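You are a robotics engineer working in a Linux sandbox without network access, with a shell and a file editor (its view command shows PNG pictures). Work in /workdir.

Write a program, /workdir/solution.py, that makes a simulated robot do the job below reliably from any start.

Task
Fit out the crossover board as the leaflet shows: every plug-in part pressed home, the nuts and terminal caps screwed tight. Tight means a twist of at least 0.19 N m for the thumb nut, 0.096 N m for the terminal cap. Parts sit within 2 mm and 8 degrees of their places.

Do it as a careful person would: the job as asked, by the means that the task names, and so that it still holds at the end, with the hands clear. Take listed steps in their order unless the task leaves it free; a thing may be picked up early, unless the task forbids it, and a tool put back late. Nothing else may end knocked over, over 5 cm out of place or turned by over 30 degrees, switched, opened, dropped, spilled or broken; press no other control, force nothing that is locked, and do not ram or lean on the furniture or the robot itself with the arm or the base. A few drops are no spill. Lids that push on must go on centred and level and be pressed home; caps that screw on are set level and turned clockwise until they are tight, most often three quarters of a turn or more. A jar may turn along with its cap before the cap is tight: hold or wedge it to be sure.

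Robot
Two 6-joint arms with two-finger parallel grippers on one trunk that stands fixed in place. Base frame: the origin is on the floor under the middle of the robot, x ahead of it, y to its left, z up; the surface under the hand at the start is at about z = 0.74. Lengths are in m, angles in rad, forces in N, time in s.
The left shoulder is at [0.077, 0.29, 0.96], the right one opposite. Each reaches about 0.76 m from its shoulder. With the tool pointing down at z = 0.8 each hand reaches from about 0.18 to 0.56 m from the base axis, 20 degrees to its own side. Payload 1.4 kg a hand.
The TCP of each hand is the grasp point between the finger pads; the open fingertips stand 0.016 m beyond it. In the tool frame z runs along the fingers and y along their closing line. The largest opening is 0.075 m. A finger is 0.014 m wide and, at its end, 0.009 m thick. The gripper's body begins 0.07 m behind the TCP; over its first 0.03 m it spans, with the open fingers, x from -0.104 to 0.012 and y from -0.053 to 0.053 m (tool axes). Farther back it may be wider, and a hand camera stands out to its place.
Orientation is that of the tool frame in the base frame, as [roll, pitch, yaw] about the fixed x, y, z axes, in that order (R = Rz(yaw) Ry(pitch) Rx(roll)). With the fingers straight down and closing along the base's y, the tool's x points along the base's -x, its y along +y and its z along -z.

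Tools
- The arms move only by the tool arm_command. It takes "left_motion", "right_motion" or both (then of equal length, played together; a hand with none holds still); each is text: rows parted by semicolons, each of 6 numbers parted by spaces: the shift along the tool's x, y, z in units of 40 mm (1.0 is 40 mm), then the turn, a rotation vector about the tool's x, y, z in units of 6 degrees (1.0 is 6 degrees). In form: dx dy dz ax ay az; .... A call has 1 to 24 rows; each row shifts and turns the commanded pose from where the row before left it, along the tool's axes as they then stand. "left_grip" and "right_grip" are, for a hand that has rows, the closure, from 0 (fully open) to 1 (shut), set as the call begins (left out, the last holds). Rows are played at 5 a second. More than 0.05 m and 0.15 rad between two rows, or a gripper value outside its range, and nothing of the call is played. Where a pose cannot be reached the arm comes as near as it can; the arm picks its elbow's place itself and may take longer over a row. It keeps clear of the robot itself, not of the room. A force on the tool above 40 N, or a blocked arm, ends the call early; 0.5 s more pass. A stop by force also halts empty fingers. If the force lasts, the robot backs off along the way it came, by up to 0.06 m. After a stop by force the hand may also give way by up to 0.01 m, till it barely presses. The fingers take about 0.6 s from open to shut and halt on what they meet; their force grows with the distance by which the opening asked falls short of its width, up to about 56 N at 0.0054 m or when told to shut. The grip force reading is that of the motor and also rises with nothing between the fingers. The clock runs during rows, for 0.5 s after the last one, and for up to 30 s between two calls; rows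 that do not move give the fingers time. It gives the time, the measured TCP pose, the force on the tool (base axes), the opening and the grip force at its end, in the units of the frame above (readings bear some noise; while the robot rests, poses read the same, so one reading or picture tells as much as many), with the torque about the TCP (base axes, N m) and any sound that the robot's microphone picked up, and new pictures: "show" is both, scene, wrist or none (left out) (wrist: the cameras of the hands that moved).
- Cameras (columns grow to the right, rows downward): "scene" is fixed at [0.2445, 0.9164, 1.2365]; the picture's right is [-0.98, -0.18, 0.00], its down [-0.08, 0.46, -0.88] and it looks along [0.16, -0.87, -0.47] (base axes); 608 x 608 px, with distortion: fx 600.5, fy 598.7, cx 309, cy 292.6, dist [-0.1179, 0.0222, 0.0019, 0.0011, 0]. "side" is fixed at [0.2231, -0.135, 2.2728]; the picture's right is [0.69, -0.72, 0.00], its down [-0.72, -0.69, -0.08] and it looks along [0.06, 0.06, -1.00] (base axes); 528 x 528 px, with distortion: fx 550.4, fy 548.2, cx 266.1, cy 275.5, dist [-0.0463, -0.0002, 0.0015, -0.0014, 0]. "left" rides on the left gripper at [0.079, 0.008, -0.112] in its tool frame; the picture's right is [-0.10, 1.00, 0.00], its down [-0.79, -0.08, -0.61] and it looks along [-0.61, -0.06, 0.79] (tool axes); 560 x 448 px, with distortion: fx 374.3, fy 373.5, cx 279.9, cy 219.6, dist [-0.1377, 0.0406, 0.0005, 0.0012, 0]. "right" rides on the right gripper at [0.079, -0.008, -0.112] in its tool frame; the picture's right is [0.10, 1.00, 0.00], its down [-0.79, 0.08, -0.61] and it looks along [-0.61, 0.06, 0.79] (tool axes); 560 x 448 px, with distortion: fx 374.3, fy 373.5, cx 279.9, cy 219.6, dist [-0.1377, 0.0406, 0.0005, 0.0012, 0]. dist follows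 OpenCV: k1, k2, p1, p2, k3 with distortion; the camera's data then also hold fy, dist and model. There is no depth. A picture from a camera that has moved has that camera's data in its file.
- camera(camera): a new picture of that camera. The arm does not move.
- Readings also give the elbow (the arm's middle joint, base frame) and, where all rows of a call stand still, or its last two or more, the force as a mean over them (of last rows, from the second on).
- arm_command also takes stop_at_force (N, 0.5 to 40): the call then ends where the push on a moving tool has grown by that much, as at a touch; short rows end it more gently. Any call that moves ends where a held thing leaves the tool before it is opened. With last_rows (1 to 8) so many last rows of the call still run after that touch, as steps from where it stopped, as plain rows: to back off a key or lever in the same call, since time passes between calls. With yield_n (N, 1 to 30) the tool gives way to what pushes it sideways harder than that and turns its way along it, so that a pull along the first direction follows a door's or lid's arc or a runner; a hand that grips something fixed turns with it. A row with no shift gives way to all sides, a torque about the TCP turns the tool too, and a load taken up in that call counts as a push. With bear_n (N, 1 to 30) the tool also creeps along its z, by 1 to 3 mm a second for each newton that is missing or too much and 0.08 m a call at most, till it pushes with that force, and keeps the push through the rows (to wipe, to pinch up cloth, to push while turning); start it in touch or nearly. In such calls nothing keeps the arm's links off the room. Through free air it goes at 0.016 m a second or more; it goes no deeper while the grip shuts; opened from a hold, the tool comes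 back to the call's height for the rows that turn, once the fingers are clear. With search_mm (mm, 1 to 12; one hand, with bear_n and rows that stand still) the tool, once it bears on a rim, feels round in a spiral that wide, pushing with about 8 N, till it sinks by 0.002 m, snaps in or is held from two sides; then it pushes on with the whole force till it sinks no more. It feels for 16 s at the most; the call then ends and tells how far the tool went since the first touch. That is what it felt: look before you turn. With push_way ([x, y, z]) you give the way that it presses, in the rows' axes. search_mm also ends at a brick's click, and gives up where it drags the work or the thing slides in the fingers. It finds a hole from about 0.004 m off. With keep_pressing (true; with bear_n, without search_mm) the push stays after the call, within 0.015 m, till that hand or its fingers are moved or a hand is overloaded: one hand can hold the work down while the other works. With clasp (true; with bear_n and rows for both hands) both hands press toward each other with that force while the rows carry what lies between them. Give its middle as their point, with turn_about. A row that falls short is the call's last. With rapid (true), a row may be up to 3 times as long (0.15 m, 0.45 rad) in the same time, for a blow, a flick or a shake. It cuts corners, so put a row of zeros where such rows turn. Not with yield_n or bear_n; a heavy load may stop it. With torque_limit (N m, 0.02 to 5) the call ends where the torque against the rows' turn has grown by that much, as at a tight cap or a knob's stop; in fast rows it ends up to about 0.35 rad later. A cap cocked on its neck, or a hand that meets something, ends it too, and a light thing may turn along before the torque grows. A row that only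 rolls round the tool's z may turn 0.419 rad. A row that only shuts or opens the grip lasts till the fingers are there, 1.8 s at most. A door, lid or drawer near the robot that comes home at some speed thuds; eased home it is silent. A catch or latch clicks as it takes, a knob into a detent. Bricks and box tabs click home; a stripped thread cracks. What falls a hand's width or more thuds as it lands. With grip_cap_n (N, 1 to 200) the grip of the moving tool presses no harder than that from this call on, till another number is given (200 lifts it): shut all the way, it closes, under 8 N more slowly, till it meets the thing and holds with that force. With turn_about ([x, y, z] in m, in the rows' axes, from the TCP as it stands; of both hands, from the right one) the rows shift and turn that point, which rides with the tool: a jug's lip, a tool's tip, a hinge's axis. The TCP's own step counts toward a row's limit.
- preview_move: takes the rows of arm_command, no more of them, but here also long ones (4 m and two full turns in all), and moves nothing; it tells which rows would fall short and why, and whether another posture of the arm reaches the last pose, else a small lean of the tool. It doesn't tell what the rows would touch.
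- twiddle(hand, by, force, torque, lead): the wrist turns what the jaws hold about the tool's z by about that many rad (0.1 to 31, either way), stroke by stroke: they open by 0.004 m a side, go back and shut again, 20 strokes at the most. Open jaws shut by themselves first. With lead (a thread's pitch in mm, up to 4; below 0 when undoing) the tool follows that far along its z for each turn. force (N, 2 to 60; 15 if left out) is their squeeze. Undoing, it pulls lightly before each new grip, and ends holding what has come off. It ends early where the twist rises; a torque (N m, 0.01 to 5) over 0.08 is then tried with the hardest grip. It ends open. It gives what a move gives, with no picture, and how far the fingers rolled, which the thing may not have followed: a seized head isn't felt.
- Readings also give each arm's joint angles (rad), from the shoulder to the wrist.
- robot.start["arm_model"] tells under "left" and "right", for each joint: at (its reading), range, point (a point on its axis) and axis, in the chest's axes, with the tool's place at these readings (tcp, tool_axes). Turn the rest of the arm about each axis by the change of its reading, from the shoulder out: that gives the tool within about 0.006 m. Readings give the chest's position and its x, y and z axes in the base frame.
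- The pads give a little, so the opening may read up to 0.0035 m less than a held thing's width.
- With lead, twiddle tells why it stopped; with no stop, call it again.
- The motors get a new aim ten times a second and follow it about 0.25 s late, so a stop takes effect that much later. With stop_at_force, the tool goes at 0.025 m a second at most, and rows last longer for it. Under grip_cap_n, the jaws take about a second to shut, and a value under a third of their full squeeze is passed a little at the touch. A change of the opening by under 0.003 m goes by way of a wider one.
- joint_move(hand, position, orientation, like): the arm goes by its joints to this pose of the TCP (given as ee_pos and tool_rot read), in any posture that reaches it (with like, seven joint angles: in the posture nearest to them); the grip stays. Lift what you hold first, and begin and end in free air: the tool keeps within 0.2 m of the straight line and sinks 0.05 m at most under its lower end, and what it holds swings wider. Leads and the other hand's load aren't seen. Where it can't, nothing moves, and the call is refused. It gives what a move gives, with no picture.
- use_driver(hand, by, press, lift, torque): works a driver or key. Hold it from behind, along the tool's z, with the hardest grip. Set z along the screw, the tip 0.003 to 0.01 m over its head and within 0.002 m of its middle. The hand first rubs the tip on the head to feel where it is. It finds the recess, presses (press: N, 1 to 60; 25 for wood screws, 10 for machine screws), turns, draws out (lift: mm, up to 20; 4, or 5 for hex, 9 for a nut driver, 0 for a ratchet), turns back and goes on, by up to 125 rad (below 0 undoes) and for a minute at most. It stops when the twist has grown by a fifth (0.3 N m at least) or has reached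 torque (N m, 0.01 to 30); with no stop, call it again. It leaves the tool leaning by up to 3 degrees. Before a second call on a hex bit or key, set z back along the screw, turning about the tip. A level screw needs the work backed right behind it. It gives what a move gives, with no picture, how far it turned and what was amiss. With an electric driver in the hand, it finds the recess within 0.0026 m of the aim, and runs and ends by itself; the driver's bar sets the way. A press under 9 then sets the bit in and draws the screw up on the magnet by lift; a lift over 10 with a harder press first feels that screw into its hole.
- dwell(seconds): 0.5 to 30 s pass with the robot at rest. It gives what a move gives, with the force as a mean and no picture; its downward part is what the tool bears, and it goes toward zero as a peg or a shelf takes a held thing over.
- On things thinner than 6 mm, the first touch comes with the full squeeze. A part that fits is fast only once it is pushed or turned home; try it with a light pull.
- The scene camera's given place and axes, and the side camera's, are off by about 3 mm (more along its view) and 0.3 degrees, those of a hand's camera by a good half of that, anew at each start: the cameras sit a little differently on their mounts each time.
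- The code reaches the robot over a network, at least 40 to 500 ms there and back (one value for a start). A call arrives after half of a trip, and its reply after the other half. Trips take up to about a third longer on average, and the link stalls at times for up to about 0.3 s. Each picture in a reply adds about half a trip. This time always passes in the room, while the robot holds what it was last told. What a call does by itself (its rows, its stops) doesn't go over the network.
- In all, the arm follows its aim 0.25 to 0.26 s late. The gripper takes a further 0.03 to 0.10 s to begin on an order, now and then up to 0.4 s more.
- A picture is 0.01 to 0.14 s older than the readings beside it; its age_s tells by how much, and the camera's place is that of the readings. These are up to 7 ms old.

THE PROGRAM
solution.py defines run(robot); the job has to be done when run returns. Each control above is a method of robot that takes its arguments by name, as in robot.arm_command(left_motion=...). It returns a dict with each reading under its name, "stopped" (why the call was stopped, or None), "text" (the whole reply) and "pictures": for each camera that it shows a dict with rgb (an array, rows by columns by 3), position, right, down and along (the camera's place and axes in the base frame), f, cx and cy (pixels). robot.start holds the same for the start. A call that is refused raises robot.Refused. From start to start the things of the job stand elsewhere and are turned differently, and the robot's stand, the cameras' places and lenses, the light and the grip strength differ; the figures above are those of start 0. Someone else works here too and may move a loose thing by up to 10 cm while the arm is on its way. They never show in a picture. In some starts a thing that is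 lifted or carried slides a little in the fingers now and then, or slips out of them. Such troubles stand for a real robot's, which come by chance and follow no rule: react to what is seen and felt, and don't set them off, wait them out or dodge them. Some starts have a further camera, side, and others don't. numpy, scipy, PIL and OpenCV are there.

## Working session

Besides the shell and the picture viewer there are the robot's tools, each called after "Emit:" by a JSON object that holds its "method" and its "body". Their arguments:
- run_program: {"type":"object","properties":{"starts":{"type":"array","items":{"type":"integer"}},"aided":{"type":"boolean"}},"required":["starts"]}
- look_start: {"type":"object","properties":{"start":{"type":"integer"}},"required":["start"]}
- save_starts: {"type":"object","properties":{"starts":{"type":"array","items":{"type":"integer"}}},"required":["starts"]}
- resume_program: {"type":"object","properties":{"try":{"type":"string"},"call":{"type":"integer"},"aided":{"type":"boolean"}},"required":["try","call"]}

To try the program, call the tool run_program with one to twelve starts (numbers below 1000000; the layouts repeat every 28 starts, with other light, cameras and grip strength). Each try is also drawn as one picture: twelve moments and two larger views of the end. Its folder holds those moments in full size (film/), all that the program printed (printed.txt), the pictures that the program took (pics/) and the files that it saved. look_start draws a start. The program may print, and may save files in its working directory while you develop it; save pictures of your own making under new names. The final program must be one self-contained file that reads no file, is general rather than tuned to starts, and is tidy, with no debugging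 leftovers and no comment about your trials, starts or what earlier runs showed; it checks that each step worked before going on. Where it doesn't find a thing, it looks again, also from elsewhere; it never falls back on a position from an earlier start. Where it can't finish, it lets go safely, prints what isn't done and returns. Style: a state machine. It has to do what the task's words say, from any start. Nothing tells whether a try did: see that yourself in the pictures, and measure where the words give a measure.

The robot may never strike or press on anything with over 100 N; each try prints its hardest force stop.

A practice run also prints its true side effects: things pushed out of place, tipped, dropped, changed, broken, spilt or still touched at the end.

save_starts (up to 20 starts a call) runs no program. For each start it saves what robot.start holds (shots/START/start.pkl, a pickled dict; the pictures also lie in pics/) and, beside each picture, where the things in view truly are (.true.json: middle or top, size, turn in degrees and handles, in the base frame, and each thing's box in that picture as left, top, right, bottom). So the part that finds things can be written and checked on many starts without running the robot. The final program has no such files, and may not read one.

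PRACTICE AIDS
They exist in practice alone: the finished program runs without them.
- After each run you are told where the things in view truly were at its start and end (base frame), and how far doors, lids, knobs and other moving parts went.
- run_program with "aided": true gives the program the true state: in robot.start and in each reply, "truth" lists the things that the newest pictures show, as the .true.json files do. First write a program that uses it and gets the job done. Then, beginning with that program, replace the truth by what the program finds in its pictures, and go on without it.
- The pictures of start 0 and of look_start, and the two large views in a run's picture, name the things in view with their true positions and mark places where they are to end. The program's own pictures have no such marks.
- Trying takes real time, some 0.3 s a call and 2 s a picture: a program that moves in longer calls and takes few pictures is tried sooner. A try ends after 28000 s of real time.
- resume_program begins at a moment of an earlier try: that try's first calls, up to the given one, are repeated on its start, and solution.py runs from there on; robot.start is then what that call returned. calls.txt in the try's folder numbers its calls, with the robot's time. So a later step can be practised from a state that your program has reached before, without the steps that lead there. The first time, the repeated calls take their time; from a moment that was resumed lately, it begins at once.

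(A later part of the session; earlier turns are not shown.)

```bash
cd /workdir; ls; wc -l src/* dev/*.py; cat dev/build.py; cat dev/harness.py dev/trace.py dev/exp11.py
```

```text
dev
pics
runs
shots
solution.py
src
start0
   135 src/a_geom.py
   134 src/b_model.py
   280 src/c_view.py
    98 src/d_calib.py
    86 src/e_hand.py
   217 src/f_fit.py
    86 src/f_paint.py
    70 src/g_space.py
   227 src/h_rig.py
   184 src/i_move.py
   330 src/j_grasp.py
   231 src/k_see.py
   162 src/l_work.py
   146 src/m_fit.py
   182 src/n_main.py
    22 dev/aid.py
    86 dev/ba1.py
    30 dev/base0.py
    79 dev/base1.py
    23 dev/build.py
    19 dev/cam.py
     8 dev/data.py
    64 dev/exp1.py
    22 dev/exp10.py
    10 dev/exp11.py
    34 dev/exp2.py
    33 dev/exp3.py
    29 dev/exp4.py
    58 dev/exp5.py
    39 dev/exp6.py
    38 dev/exp7.py
    62 dev/exp8.py
    60 dev/exp9.py
     9 dev/fake.py
    47 dev/harness.py
    48 dev/kcal.py
    40 dev/kcal2.py
    39 dev/kcal3.py
    17 dev/kin0.py
    26 dev/lag.py
    38 dev/meas.py
    21 dev/meas2.py
    19 dev/mont.py
    17 dev/mos.py
    17 dev/rec.py
    33 dev/replay.py
    25 dev/sdata.py
    27 dev/seq.py
    15 dev/sheet.py
    13 dev/stats.py
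    17 dev/t1.py
    16 dev/t10.py
    12 dev/t11.py
    20 dev/t12.py
     9 dev/t13.py
     7 dev/t14.py
    17 dev/t15.py
    25 dev/t16.py
     9 dev/t17.py
     7 dev/t18.py
    18 dev/t19.py
    34 dev/t2.py
    17 dev/t20.py
     7 dev/t21.py
     9 dev/t22.py
    16 dev/t23.py
    17 dev/t24.py
    17 dev/t3.py
    31 dev/t30.py
    23 dev/t31.py
    10 dev/t32.py
    17 dev/t33.py
    11 dev/t34.py
    18 dev/t35.py
    24 dev/t36.py
    27 dev/t37.py
    19 dev/t38.py
    26 dev/t39.py
     2 dev/t4.py
    17 dev/t40.py
    19 dev/t41.py
    25 dev/t42.py
    14 dev/t43.py
    29 dev/t44.py
    20 dev/t45.py
    23 dev/t46.py
    20 dev/t5.py
    13 dev/t6.py
    46 dev/t7.py
    15 dev/t8.py
    22 dev/t9.py
    22 dev/t_track.py
    58 dev/trace.py
    22 dev/vdata.py
  4582 total
import sys,re,glob,os
os.chdir('/workdir')
files=sorted(glob.glob('src/[a-z]_*.py'))
args=sys.argv[1:]
upto=[a for a in args if len(a)==1]
if upto: files=[f for f in files if f[4]<=upto[0]]
extra=[a for a in args if len(a)>1]
parts=[];imports=[]
head=open('src/head.txt').read() if os.path.exists('src/head.txt') else ''
for f in files+extra:
    body=[]
    for line in open(f).read().splitlines():
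        if re.match(r'from ([a-z]_\w+|harness) import \*',line): continue
        if re.match(r'(import|from) ',line):
            if line not in imports: imports.append(line)
            continue
        body.append(line)
    parts.append('\n'.join(body).strip('\n'))
std=[l for l in imports if not re.search('numpy|cv2|scipy',l)];ext=[l for l in imports if l not in std]
key=lambda l:(l.startswith('from'),l)
open('solution.py','w').write(head+'\n'.join(sorted(std,key=key))+'\n\n'+'\n'.join(sorted(ext,key=key))+'\n\n'+'\n\n\n'.join(parts)+'\n')
compile(open('solution.py').read(),'solution.py','exec')
print(len(open('solution.py').read().splitlines()),'lines')
import pickle
import time
import traceback
import sys
import numpy as np
np.set_printoptions(precision=2, suppress=True, linewidth=200)
LOGF = [None]


def log(*a):
    if LOGF[0] is None:
        LOGF[0] = open('log.txt', 'w')
    print(*a, file=LOGF[0], flush=True)


class Recorder:
    """Passes calls on to the robot and records them (pictures lie in pics/)."""

    def __init__(self, robot):
        self._robot = robot
        self.start = robot.start
        self.Refused = robot.Refused
        self.count = 0
        self.last = robot.start
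        self._file = open('calls.pkl', 'wb')
        self._save('start', {}, robot.start)

    def _save(self, name, args, reply):
        if isinstance(reply, dict):
            reply = dict(reply)
            reply['pictures'] = {k: {a: b for a, b in p.items() if a != 'rgb'} for k, p in reply.get('pictures', {}).items()}
        pickle.dump((name, args, reply), self._file)
        self._file.flush()

    def __getattr__(self, name):
        def call(**args):
            try:
                reply = getattr(self._robot, name)(**args)
            except self._robot.Refused as e:
                self._save(name, args, 'REFUSED ' + str(e))
                log('REFUSED', name, e)
                raise
            self.count += 1
            self.last = reply
            self._save(name, args, reply)
            return reply
        return call
def _wrap(cls, name, after=None, before=None):
    old = getattr(cls, name)
    def new(self, *a, **k):
        note = before(self, *a, **k) if before else None
        out = old(self, *a, **k)
        if after: after(self, out, note, *a, **k)
        return out
    setattr(cls, name, new)
def _at(m): return f'#{m.robot.count}'
def _r(x, n=1): return np.round(np.array(x, float), n).tolist()
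def _step(j, state):
    log(f'{_at(j.rig)} t{getattr(j.rig, "clock", 0):.0f} cpu{time.process_time():.0f} {state.name}', j.place.kind.name if j.place and state.name in ('LOCATE', 'TIGHTEN', 'SEARCH') else '') if state.name != 'CHOOSE' else 0
_wrap(Job, 'step', before=_step)
def _call(m, out, note, *a, **k):
    m.clock = out['clock']; m.reply = out
    x = [l.strip() for l in out['text'].splitlines() if 'heard' in l]
    if x or (out['stopped'] and 'torque grew' not in out['stopped']): log('   ', _at(m), x, out['stopped'] or '')
_wrap(Rig, 'call', _call)
_wrap(Looker, 'take_stock', lambda m, o, n, area, v: log('    stock', len(v), [(p.kind.name[:6], _r(p.pose[:2, 3], 0), _r(p.score)) for p in m.loose() if np.all((p.pose[:2, 3] > area[0]) & (p.pose[:2, 3] < area[1]))]))
_wrap(Looker, 'measure', lambda m, o, n, p, v, l: log('    measure', p.kind.name, len(v), o, _r(p.pose[:3, 3]), 'up', _r(p.pose[2, :3], 2), 'score', _r(p.score - 1, 2), 'rough' * bool(p.rough), 'pins' * bool(p.pins_known)))
_wrap(Handler, 'refit', lambda m, o, n, kind, view, pose, *a: log('    refit', _at(m), _r(o[1], 2), _r(show(inv(pose) @ o[0]))))
_wrap(Handler, 'pick_up', before=lambda m, arm, p, g: log('    pick', arm.side, 'closing', _r(g[:3, 1], 2), 'z', _r(g[:3, 2], 2), 'at', _r(g[:3, 3]), 'down', _r((p.pose @ g)[2, 2], 2)))
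_wrap(Handler, 'take', lambda m, o, n, arm, p, w, *a: log('    took', _at(m), arm.side, _r(w), _r(arm.opening)))
_wrap(Handler, 'hand_over', before=lambda m, arm, g: log('    pass', 'closing', _r(g[:3, 1], 2), 'z', _r(g[:3, 2], 2), 'at', _r(g[:3, 3])))
_wrap(Handler, 'examine', lambda m, o, n, arm: log('    examined', _r(show(inv(n) @ arm.load.in_hand))), lambda m, arm: arm.load.in_hand)
_wrap(Handler, 'lay_aside', lambda m, o, n, *a: log('    laid', _r(n.pose[:3, 3])), lambda m, arm, pl: arm.load)
def _settle(m, o, n, arm, pose):
    if norm(o) > 1.5: log('    settle', _at(m), _r(o))
_wrap(Rig, 'settle', _settle)
def _td(m, o, n, arm, pose, spot, *a):
    off, z = m.offset(arm, pose); log('    touch', _at(m), 'aim', _r(spot * [1, 1, 57.3]), 'got', _r(off * [1, 1, 57.3]), 'z', _r(z))
_wrap(Fitter, 'touch_down', _td)
def _ph(m, o, n, arm, pose):
    off, z = m.offset(arm, pose); log('      press', o, _r(off * [1, 1, 57.3]), 'z', _r(z), 'F', _r(arm.force))
_wrap(Fitter, 'press_home', _ph)
def _lg(m, arm):
    pl = min(PLACES, key=lambda p: norm(p.pose[:3, 3] - (arm.pose @ arm.load.in_hand)[:3, 3]))
    log('    release', arm.side, 'off', _r((arm.pose @ arm.load.in_hand)[:3, 3] - pl.pose[:3, 3]), 'tool x', _r(arm.pose[:3, 0], 2), 'z', _r(arm.pose[:3, 2], 2))
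_wrap(Handler, 'let_go', before=_lg)
def _sw(m, o, n, arm, pose, grasp, a, b, **k):
    if o['stopped'] or (b < a and k.get('push')): log('    swing', _at(m), arm.side, _r((a - b) / DEG), 'got', _r(m.swung(arm, pose, grasp) / DEG), 'z', _r(pose[2, 3]), 'tilt', _r(grasp[2, 2], 2), 'op', _r(arm.opening), 'stopped' * bool(o['stopped']))
_wrap(Fitter, 'swing', _sw)
def _pr(m, o, n, arm, point, force, torque=(0, 0, 0), **k):
    if torque[2]: log('      twist', _at(m), torque[2], 'moved', _r(show(inv(n) @ arm.pose)[5]), 'T', _r(o[arm.side + '_wrist_torque'], 2), 'lag', _r((arm.aim - arm.joints)[5] * 1e3, 0))
_wrap(Rig, 'press', _pr, lambda m, arm, *a, **k: arm.pose)
def _seen(m, view, n, arm_or_part, place=None):
    place = place or arm_or_part.place; part = m.filled(place); solids = BOARD + m.things(part)
    pose, s, _ = fit_part(place.kind, [view], part.pose, spread_along(np.eye(4), [1, 1, 3], [1, 1, 2]), solids)
    log('    seen', _r(s, 2), _r(likeness(place.kind, pose, [view], solids), 2), _r(pose[:3, 3] - place.pose[:3, 3]))
_wrap(Fitter, 'put_in', _seen); _wrap(Fitter, 'screw_down', _seen)
def show(T): v = untwist(T); return np.r_[v[:3], v[3:] / DEG]
_print = print
def print(*a): log('!!!', *a); _print(*a)
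def run(robot):
    job = Job(Recorder(robot))
    try: job.run()
    except Exception: log(traceback.format_exc())
    log('end', job.rig.robot.count, job.rig.clock, time.process_time())
_wrench = Fitter.wrench; _count = [0]
def wrench2(self, arm, kind, pose, grasp, span):
    ok = _wrench(self, arm, kind, pose, grasp, span)
    if ok:
        _count[0] += 1
        if _count[0] in (1, 4):
            for T in (0.9, 0.9, 1.2, 1.2, 1.6, 2.0): self.press(arm, inv(grasp)[:3, 3], [0, 0, 0], [0, 0, -T], rows=3)
            self.press(arm, inv(grasp)[:3, 3], [0, 0, 0])
    return ok
Fitter.wrench = wrench2
```

```bash
cd /workdir; cat src/l_work.py src/m_fit.py src/n_main.py
```

```text
from k_see import *


# ------------------------------------------------------------------ handling

FULL_GRIP, GENTLE_GRIP = 200, 20


class Handler(Looker):
    """Picks parts up, looks at them in the hand, passes them on and lays them aside."""

    @property
    def holder(self):
        return next((arm for arm in self.arms if arm.load), None)

    def refit(self, kind, view, pose, spread, solids=()):
        """Fit a part to one view; if that comes out poorly, try again from poses farther off."""
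        best = fit_part(kind, [view], pose, spread, solids, (8, 5, 3, 2))[:2]
        sight = unit(apply(inv(pose), view.eye))
        for _ in range(20):
            if best[1] > 0.62:
                break
            step = self.random.normal(0, 2.5, 6) @ spread
            step[:3] -= sight * (sight @ step[:3])
            fit = fit_part(kind, [view], pose @ twist(step), spread, solids, (8, 5, 3, 2))[:2]
            best = fit if fit[1] > best[1] + 0.07 else best
        return best

    def check_hold(self, arm, view, shifts=(2, 0.4, 2), turns=(0.7, 4, 0.7)):
        """Measure with a hand's own camera how the part sits in its fingers; returns how well the view bears that out."""
        part = arm.load
        pose, support = self.refit(part.kind, view, arm.pose @ part.in_hand, spread_along(inv(part.in_hand), shifts, turns))
        if support > 0.35:
            part.in_hand = inv(arm.pose) @ pose
        return support

    def close_in(self, arm, tool):
        arm.clear_opening = arm.opening
        for back, speed in ((10, 0.4), (0, 0.15)):
            self.slide(arm, tool @ shift([0, 0, -back]), speed, hold=1)
            if norm(self.settle(arm, tool @ shift([0, 0, -back]))) > 4.5:
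                raise Trouble('the fingers have met something')

    def take(self, arm, part, widths, force=FULL_GRIP):
        """Shut the fingers on a part that is between the widths wide; it comes to lie in the middle between them."""
        self.grip(arm, 0, hold=1 if force == FULL_GRIP else 4, grip_cap_n=force)
        if not widths[0] - 4.5 < arm.opening < widths[1] + 1.5:
            raise Trouble(f'the fingers have missed the {part.kind.name}')
        part.in_hand = inv(arm.pose) @ part.pose
        part.in_hand[1, 3] = -(arm.opening + 1.5 - np.abs(part.in_hand[1, :3]) @ part.kind.size) / 2 * np.round(-part.in_hand[1, 2])
        for each in self.arms:
            each.load = part if each is arm else None

    def let_go(self, arm):
        part, arm.load = arm.load, None
        part.pose, part.in_hand = arm.pose @ part.in_hand, None
        arm.clear_opening = arm.opening + 2 * MARGINS[2] + 2

    def withdraw(self, arm, rise=30, **options):
        """Take a hand out of a tight spot: with a load it rises, without one it opens and backs off."""
        if not arm.load and arm.opening < arm.clear_opening - 1.5:
            self.play({arm: arm.joints[None]}, {arm: arm.clear_opening}, hold=1, grip_cap_n=FULL_GRIP)
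        goal = shift([0, 0, rise]) @ arm.pose if arm.load else arm.pose @ shift([0, 0, -APPROACH + 5])
        path = np.clip(arm.solve(between(arm.pose, goal, 8)), JOINT_LOW, JOINT_HIGH)
        self.anchor(arm)
        arm.clear_opening = None
        return self.follow({arm: path}, 0.3, hold=1, **options)

    def pick_up(self, arm, part, grasp):
        kind, grasps = part.kind, Grasps(part.kind, grasp[None])
        width, margin = grasps.width[0], self.margins(arm, part, grasps)[0][0]
        square = np.abs(grasp[2, 1]) < 0.02 and (kind.round or np.abs(grasp[:2, 1]).max() > 0.999)
        reply = self.go_alone(arm, arm.solve(part.pose @ grasp @ shift([0, 0, -APPROACH])), min(width + 2 * margin, OPEN))
        view, solids = self.look(arm, reply), BOARD + RAILS + self.things(part)
        pose, support = self.refit(kind, view, part.pose, spread_along(inv(part.pose), [2, 2, 0.7], [0.5, 0.5, 2]), solids)
        if support < 0.3 or norm((pose - part.pose)[:3, 3]) > 6 or (kind.colour in HUES and likeness(kind, pose, [view], solids) < 0.1):
            raise Trouble(f'the {kind.name} is not where it was')
        part.pose = pose
        self.close_in(arm, pose @ grasp)
        self.take(arm, part, (width, width) if square else (min(kind.size), width), FULL_GRIP if square else GENTLE_GRIP)
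        view = self.look(arm, self.withdraw(arm, show='wrist'))
        return self.check_hold(arm, view) if square else self.check_hold(arm, view, (2, 2, 1), (2, 4, 8))

    def present(self, arm, used):
        """Hold a part up to the other hand's camera so that its pins show, from a side not yet used; returns that view."""
        part, viewer = arm.load, self.other(arm)
        kind, grasp = part.kind, inv(part.in_hand)
        hand, body = Hand(grasp, arm.opening), Solid(np.eye(4), kind.half, kind.round)
        pins = np.vstack([pin_strokes(kind).reshape(-1, 3) * end for end in ((1,) if kind.round else (1, -1))])
        sides = turn(2, self.random.uniform(-np.pi, np.pi, 100)) @ turn(1, np.arccos(self.random.uniform(-0.8, 0.8, 100)))
        merits = [np.mean(~hand.hides(160 * way, pins) & ~body.hides(160 * way, pins)) - abs(way[2] + 0.6 * kind.round)
                  - np.mean(hand.hides(160 * way, part_balls(kind)[:, :3])) - 0.5 * sum(way @ side > 0.85 for side in used)
                  for way in sides[:, :3, 2]]
        draw = lambda low, high: self.random.uniform(low, high, 6000)
        for count in (6, 30):
            cameras = (sides[self.random.choice(np.argsort(merits)[-count:], 6000)] @ shift(draw(160, 200)[:, None] * EZ)
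                       @ turn(0, np.pi) @ turn(2, draw(-np.pi, np.pi)) @ turn(0, -draw(4, 16) * DEG))
            for offer, watch in self.meetings(arm, grasp, cameras @ inv(viewer.mount), 0):
                if self.room_between(arm, offer, viewer, watch) > 22:
                    return self.look(viewer, self.travel({arm: offer, viewer: watch}, {viewer: OPEN}, show='wrist'))
        raise Trouble(f'the {kind.name} cannot be held up to a camera')

    def examine(self, arm):
        """Find out with both hands' cameras how the part sits in the fingers, and where it has its pins."""
        part, used, evidence = arm.load, [], 0
        kind, variants = part.kind, pin_variants(part.kind, np.eye(4))
        for _ in range(3):
            view = self.present(arm, used)
            pose, support = self.refit(kind, view, arm.pose @ part.in_hand, spread_along(inv(part.in_hand), [2.5] * 3, [1.5, 4, 1.5]))
            used.append(unit(apply(inv(pose), view.eye)))
            if self.check_hold(arm, self.look(arm)) < 0.5 < support:
                part.in_hand = inv(arm.pose) @ pose
            if not kind.pitch:
                return
            evidence = evidence + support * pin_evidence(kind, [view], pose @ variants)
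            best = variants[np.argmax(evidence)]
            alike = (np.abs(variants[:, :3, 1] @ best[:3, 1]) > 0.85) & (variants[:, :3, 2] @ best[:3, 2] > 0.5)
            if evidence.max() > max(evidence[~alike].max() + 1.5, 1) and len(used) > kind.round:
                break
        if kind.round:
            turns = wrap(untwist(inv(best) @ variants[alike])[:, 5], np.pi)
            best = best @ turn(2, np.average(turns, weights=np.maximum(evidence[alike] - 0.6 * evidence.max(), 0) + 1e-9))
        part.in_hand, part.pins_known = part.in_hand @ best, True

    def hand_over(self, giver, taken):
        taker, part = self.other(giver), giver.load
        width, before = Grasps(part.kind, taken[None]).width[0], part.in_hand
        offer, wait = next(self.meetings(giver, inv(before), taken), (None, None))
        if offer is None:
            raise Trouble('the hands cannot meet')
        reply = self.travel({giver: offer, taker: wait}, {taker: width + 2 * MARGINS[1]}, show='wrist')
        views = [self.look(arm, reply) for arm in (giver, taker)]
        self.check_hold(giver, views[0])
        if hands_apart(part.kind, inv(part.in_hand), Grasps(part.kind, taken[None]))[0] < 0.5:
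            return False
        part.pose, support = self.refit(part.kind, views[1], giver.pose @ part.in_hand, spread_along(np.eye(4), [1.5] * 3, [1] * 3))
        if support < 0.25:
            raise Trouble(f'the {part.kind.name} is not where it should be')
        self.close_in(taker, part.pose @ taken)
        self.take(taker, part, (width, width))
        giver.clear_opening, taker.clear_opening = giver.opening + 2 * MARGINS[2] + 2, None
        self.grip(giver, giver.clear_opening, grip_cap_n=FULL_GRIP)
        reply = self.follow({arm: self.line(arm, arm.pose @ shift([0, 0, -25])) for arm in self.arms}, 0.3, show='wrist')
        giver.clear_opening = None
        self.check_hold(taker, self.look(taker, reply))
        return True

    def lay_aside(self, arm, place):
        """Put the part on the open table, if that can be done, where it can be taken from to the place."""
        part = arm.load
        goal = (arm.pose[:3, 3] + place.pose[:3, 3]) / 2 if part.kind.pitch else place.pose[:3, 3]
        poses = list(islice(self.free_places(arm, part, goal), 12))
        if not poses:
            raise Trouble(f'there is no room for the {part.kind.name}')
        pose = next((pose for pose in poses if self.best_way(Part(part.kind, pose), place)), poses[0])
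        reply = self.go_alone(arm, arm.solve(shift([0, 0, 28]) @ pose @ inv(part.in_hand)))
        self.check_hold(arm, self.look(arm, reply))
        arm.clear_opening = arm.opening
        self.slide(arm, shift([0, 0, 0.5]) @ pose @ inv(part.in_hand), 0.2, hold=1)
        self.press(arm, part.in_hand[:3, 3], [0, 0, -2], rows=2)
        self.let_go(arm)
        self.withdraw(arm)
from l_work import *


# ------------------------------------------------------------------- fitting

THREAD_PITCH = 0.8
LIGHT_GRIP = 10


def chance_to_enter(kind, guesses, spots, blur):
    """The chance that a part goes in at each of the spots, if the right one is each of the guesses (x, y and turn)."""
    off = np.abs(guesses - spots[..., None, :])
    miss = np.hypot(off[..., 0] + off[..., 2] * kind.pitch / 2, off[..., 1])
    return 0.45 - 0.45 * np.tanh((miss - (1.1 if kind.pitch else 1.5 if kind.torque else 2.2)) / blur)


class Fitter(Handler):
    """Plugs parts in, sets them on their studs and screws them down."""

    @staticmethod
    def offset(arm, pose):
        """Where the part in the hand is from a pose: x, y and turn, and its height."""
        off = untwist(inv(pose) @ arm.pose @ arm.load.in_hand)
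        return off[[0, 1, 5]], off[2]

    def touch_down(self, arm, pose, spot, top, bottom):
        """Lower the part at a spot near the pose, from the height top until it rests or reaches the height bottom."""
        part = arm.load
        heights = np.concatenate([[top] * 2, np.arange(top, bottom, -2.0), [bottom]])
        path = arm.solve(pose @ shift([[*spot[:2], z] for z in heights]) @ turn(2, spot[2]) @ inv(part.in_hand))
        strain = arm.strain(path[-1], part.in_hand[:3, 3], [0, 0, -2.2])
        self.play({arm: np.vstack([(arm.aim + arm.joints) / 2, arm.joints, path, path[-1] + np.outer([0.5, 1], strain)])}, hold=2)

    def press_home(self, arm, pose):
        """Press a plug-in part that rests on its socket, and tell whether it has gone home and holds."""
        point, rest = arm.load.in_hand[:3, 3], self.offset(arm, pose)[1]
        for force in (17, 25):
            if 'snap' in self.press(arm, point, [0, 0, -force])['text']:
                return True
            if self.offset(arm, pose)[1] > rest - 0.2 * force - 2:
                return False
        self.press(arm, point, [0, 0, 4], rows=4)
        return self.offset(arm, pose)[1] < rest - 4.5

    def find_way_in(self, arm, place, pose):
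        """Set the part down at the likeliest spots, one after the other, until it goes into its socket or onto its stud."""
        kind, lift = place.kind, place.lift
        turn_doubt = (5 if kind.round else 1.2) * DEG * bool(kind.pitch)
        guesses = self.random.standard_t(4, (1500, 3)) * [1.1, 1.1, turn_doubt]
        weights, bias, spot = np.ones(len(guesses)), np.zeros(3), np.zeros(3)
        for _ in range(14):
            self.touch_down(arm, pose, spot + bias, lift + 5, lift - (2 if kind.pitch else 7))
            landed, height = self.offset(arm, pose)
            if not kind.pitch and height < lift - 3:
                return landed
            chances = chance_to_enter(kind, guesses, landed, 0.5)
            choices = chance_to_enter(kind, guesses, guesses[:200], 1.0) @ weights
            if kind.pitch and chances @ weights > 0.2 * choices.max():
                if self.press_home(arm, pose):
                    return landed
            if not kind.pitch or chances @ weights > 0.2 * choices.max():
                weights *= 1 - chances
            bias += 0.6 * np.clip(spot - landed, -3, 3)
            spot = guesses[np.argmax(chance_to_enter(kind, guesses, guesses[:200], 1.0) @ weights)]
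        raise Trouble(f'the {kind.name} does not go in')

    def put_in(self, arm, place):
        """Take the part in the hand to its place; a nut or cap is given its first turn."""
        part, kind = arm.load, place.kind
        (cost,), (pose,), (span,) = self.fitting(arm, place, Grasps(kind, inv(part.in_hand)[None]))
        if not np.isfinite(cost):
            raise Trouble(f'the {kind.name} cannot be fitted from this grasp')
        reply = self.go_alone(arm, arm.solve(shift([0, 0, place.lift + 13]) @ pose @ inv(part.in_hand)))
        if self.check_hold(arm, self.look(arm, reply), (1.5, 0.4, 1.5)) < 0.35:
            raise Trouble(f'the {kind.name} has moved in the fingers')
        arm.clear_opening = arm.opening
        landed, point = self.find_way_in(arm, place, pose), part.in_hand[:3, 3]
        height = self.offset(arm, pose)[1]
        if kind.torque:
            self.swing(arm, shift([0, 0, height]) @ pose, inv(part.in_hand), 0, -span, push=2, speed=1, torque_limit=0.1)
        elif not kind.pitch:
            self.touch_down(arm, pose, landed * 0.5, height, -1)
            if self.offset(arm, pose)[1] > 3:
                self.press(arm, point, [0, 0, -6])
            if self.offset(arm, pose)[1] > 3:
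                raise Trouble(f'the {kind.name} does not go down')
        self.press(arm, point, [0, 0, 0])
        self.let_go(arm)
        part.pose, part.place, part.rough = shift([0, 0, height * bool(kind.torque)]) @ pose, place, False
        return self.look(arm, self.withdraw(arm, show='wrist'))

    def swing(self, arm, pose, grasp, start, end, push=0.0, wait=0, speed=1.8, **options):
        """Turn the hand round a part at the pose, after wait rows for the fingers; returns the reply."""
        rows = pace({arm: arm.solve(pose @ turn(2, np.linspace(start, end, 20)) @ grasp)}, speed)[arm]
        aims = arm.aims(rows) + arm.strain(rows, inv(grasp)[:3, 3], [0, 0, -push])
        return self.play({arm: np.vstack([arm.aim] * wait + [aims])}, hold=1, rapid=speed > 1, **options)

    @staticmethod
    def swung(arm, pose, grasp):
        """How far the hand has turned clockwise from the pose."""
        now = inv(pose) @ arm.pose @ inv(grasp)
        return (0.5 - np.arctan2(now[1, 0], now[0, 0])) % (2 * np.pi) - 0.5

    def screw_down(self, part):
        """Turn a nut or cap that sits on its stud, stroke by stroke, until it is tight."""
        place, kind = part.place, part.kind
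        grasps, options = head_grasps(kind), []
        for arm in self.arms:
            costs, poses, spans = self.fitting(arm, place, grasps)
            best = np.argmin(costs + grasps.cost)
            options.append((costs[best] + grasps.cost[best], arm, grasps.poses[best], poses[best], spans[best]))
        cost, arm, grasp, seat, span = min(options, key=lambda option: option[0])
        if not np.isfinite(cost):
            raise Trouble(f'the {kind.name} is out of reach')
        height, wide = part.pose[2, 3] - seat[2, 3], kind.size[0] + 2 * MARGINS[0]
        pose = shift([0, 0, height]) @ seat
        self.look(arm, self.go_alone(arm, arm.solve(pose @ grasp @ shift([0, 0, -APPROACH])), wide))
        self.close_in(arm, pose @ grasp)
        arm.trim = np.eye(4)
        for stroke in range(int((height + 3) / THREAD_PITCH * 2 * np.pi / span) + 3):
            reply = self.swing(arm, pose, grasp, 0, -span, push=1.5 * (stroke == 0), wait=4,
                               grips={arm: 0}, grip_cap_n=LIGHT_GRIP, torque_limit=0.1)
            if arm.opening < kind.size[0] - 5:
                raise Trouble(f'the {kind.name} is not on its stud')
            if (reply['stopped'] or height < -1) and self.wrench(arm, kind, pose, grasp, span):
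                part.pose = place.pose
                return self.look(arm, self.withdraw(arm, show='wrist'))
            angle = self.swung(arm, pose, grasp)
            height -= THREAD_PITCH * angle / (2 * np.pi)
            part.pose = pose = shift([0, 0, max(height, 0)]) @ seat
            self.swing(arm, pose, grasp, -angle, 0, wait=2, grips={arm: wide})
        raise Trouble(f'the {kind.name} does not get tight')

    def wrench(self, arm, kind, pose, grasp, span):
        """Twist with the full grip for as long as the stroke lasts; tell whether the part has stopped turning."""
        point = inv(grasp)[:3, 3]
        self.grip(arm, 0, grip_cap_n=FULL_GRIP, hold=2)
        angle = self.swung(arm, pose, grasp)
        while angle < span - 6 * DEG:
            self.press(arm, point, [0, 0, 0], [0, 0, -0.75], rows=2)
            before, angle = angle, self.swung(arm, pose, grasp)
            if angle - before < 0.4 * DEG:
                self.press(arm, point, [0, 0, 0])
                return True
        self.press(arm, point, [0, 0, 0])
        return False
from m_fit import *
from collections import Counter
from enum import Enum, auto


# --------------------------------------------------------- the state machine

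class State(Enum):
    FIND_BOARD = auto()
    CHOOSE = auto()
    LOCATE = auto()
    SEARCH = auto()
    PICK = auto()
    EXAMINE = auto()
    DECIDE = auto()
    SET_DOWN = auto()
    FIT = auto()
    TIGHTEN = auto()
    RECOVER = auto()
    REVIEW = auto()
    FINISH = auto()
    END = auto()


MOST_FAILURES = 12


class Job:
    """Fits out the board place by place. Each state is a method of the same name that returns the next state."""

    def __init__(self, robot):
        self.rig = Fitter(robot)
        self.done, self.failures = set(), Counter()
        self.place = self.part = self.last_seen = None
        self.passes = self.reviews = 0

    def run(self):
        state = State.FIND_BOARD
        while state is not State.END:
            state = self.step(state)

    def step(self, state):
        try:
            return getattr(self, state.name.lower())()
        except Trouble as trouble:
            print(f'{state.name}: {trouble}')
            self.failures[self.place] += 1
            if self.part:
                self.part.failures += 1
            return State.RECOVER if self.failures[self.place] < MOST_FAILURES + 4 else State.FINISH

    def find_board(self):
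        rig = self.rig
        views = rig.survey(BENCH, rig.find_board())
        rig.find_leaflet(views, 0)
        rig.take_stock(BENCH, views)
        return State.CHOOSE

    def choose(self):
        """Go on with the first open place in the leaflet's order; a nut needs its coil."""
        self.part = None
        for self.place in PLACES:
            below = [place for place in PLACES if (place.x, place.y) == (self.place.x, self.place.y) and place.z < self.place.z]
            if self.place not in self.done and self.failures[self.place] < MOST_FAILURES and self.done.issuperset(below):
                return State.TIGHTEN if self.rig.filled(self.place) else State.LOCATE
        self.place = None
        return State.REVIEW

    def locate(self):
        rig, kind = self.rig, self.place.kind
        parts = [part for part in rig.loose() if part.kind is kind or (kind in LOOKALIKES and part.kind in LOOKALIKES and not part.sure)]
        if not parts:
            return State.SEARCH
        self.part = part = min(parts, key=lambda part: (part.kind is not kind, part.failures, -part.score))
        if not rig.inspect(part):
            rig.parts.remove(part)
            rig.mistaken.append((part.kind, part.pose[:3, 3]))
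            self.last_seen = part.pose[:3, 3]
            return State.SEARCH
        part.sure |= part.kind is not kind
        return State.PICK if part.kind is kind else State.LOCATE

    def search(self):
        """Look around where a part was last seen, or else over the whole bench."""
        rig, area = self.rig, BENCH
        if self.last_seen is None:
            rig.mistaken.clear()
        else:
            area = np.clip(self.last_seen[:2] + [[-140], [140]], *BENCH)
        self.failures[self.place] += 1 if self.last_seen is not None else 2
        self.last_seen = None
        rig.take_stock(area, rig.survey(area))
        return State.CHOOSE

    def pick(self):
        """Take the part up; if it cannot be reached, move the nearest one away."""
        rig, self.passes = self.rig, 0
        way = rig.best_way(self.part, self.place)
        start = way[0] if way else rig.best_shift(self.part)
        if start is None:
            middle = self.part.pose[:3, 3]
            others = [part for part in rig.loose() if part is not self.part and norm(part.pose[:3, 3] - middle) < 90]
            self.part = min(others, key=lambda part: norm(part.pose[:3, 3] - middle) + 30 * part.failures, default=None)
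            start = self.part and rig.inspect(self.part) and rig.best_shift(self.part)
        if not start:
            raise Trouble(f'the {self.place.kind.name} cannot be reached')
        support = rig.pick_up(start[0], self.part, start[1])
        if not way:
            return State.SET_DOWN
        return State.EXAMINE if support < 0.45 or (self.part.kind.pitch and not self.part.pins_known) else State.DECIDE

    def examine(self):
        self.rig.examine(self.rig.holder)
        return State.DECIDE

    def decide(self):
        """Fit the part from the present grasp if that will do; else pass it to the other hand, or lay it aside."""
        rig, arm, part = self.rig, self.rig.holder, self.part
        most = max(4 - self.passes, 0) if part.kind.pitch or not part.upright else 0
        way = rig.plan_way(self.place, {arm: Grasps(part.kind, inv(part.in_hand)[None])}, min(most, 3))[0]
        if way is None:
            return State.SET_DOWN
        if len(way) == 1:
            return State.FIT
        self.passes += 1
        rig.hand_over(arm, way[1][1])
        return State.DECIDE

    def set_down(self):
        self.failures[self.place] += 1
        self.rig.lay_aside(self.rig.holder, self.place)
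        return State.CHOOSE

    def fit(self):
        view = self.rig.put_in(self.rig.holder, self.place)
        if not self.place.kind.torque:
            self.done.add(self.place)
        return State.CHOOSE

    def tighten(self):
        view = self.rig.screw_down(self.rig.filled(self.place))
        self.done.add(self.place)
        return State.CHOOSE

    def recover(self):
        """Get the hands clear, and find out what they still hold."""
        rig = self.rig
        rig.call('dwell', seconds=0.6)
        for arm in rig.arms:
            if arm.has_lost_load:
                rig.parts.remove(arm.load)
                arm.load, self.last_seen = None, arm.pose[:3, 3]
        for arm in rig.arms:
            if arm.clear_opening is not None:
                rig.withdraw(arm, self.rise(arm))
        if rig.leaflet is None or not rig.parts and not self.place:
            return State.FIND_BOARD
        if not rig.holder:
            return State.CHOOSE if self.last_seen is None else State.SEARCH
        return State.SET_DOWN if self.part.kind is not self.place.kind or self.part.failures % 4 == 0 else State.EXAMINE

    def rise(self, arm):
        """How far a hand has to rise for its part to clear the place."""
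        return np.clip(self.place.mouth + 40 - arm.pose[2, 3], 20, 60)

    def review(self):
        return State.FINISH

    def finish(self):
        rig = self.rig
        try:
            rig.travel({arm: PARKED[arm.side] for arm in rig.arms})
        except Trouble as trouble:
            print(f'The arms could not be parked: {trouble}')
        for place in PLACES:
            if place not in self.done:
                print(f'Not done: the {place.kind.name} at x = {place.x} mm, y = {place.y} mm on the board')
        return State.END


def run(robot):
    Job(robot).run()
```

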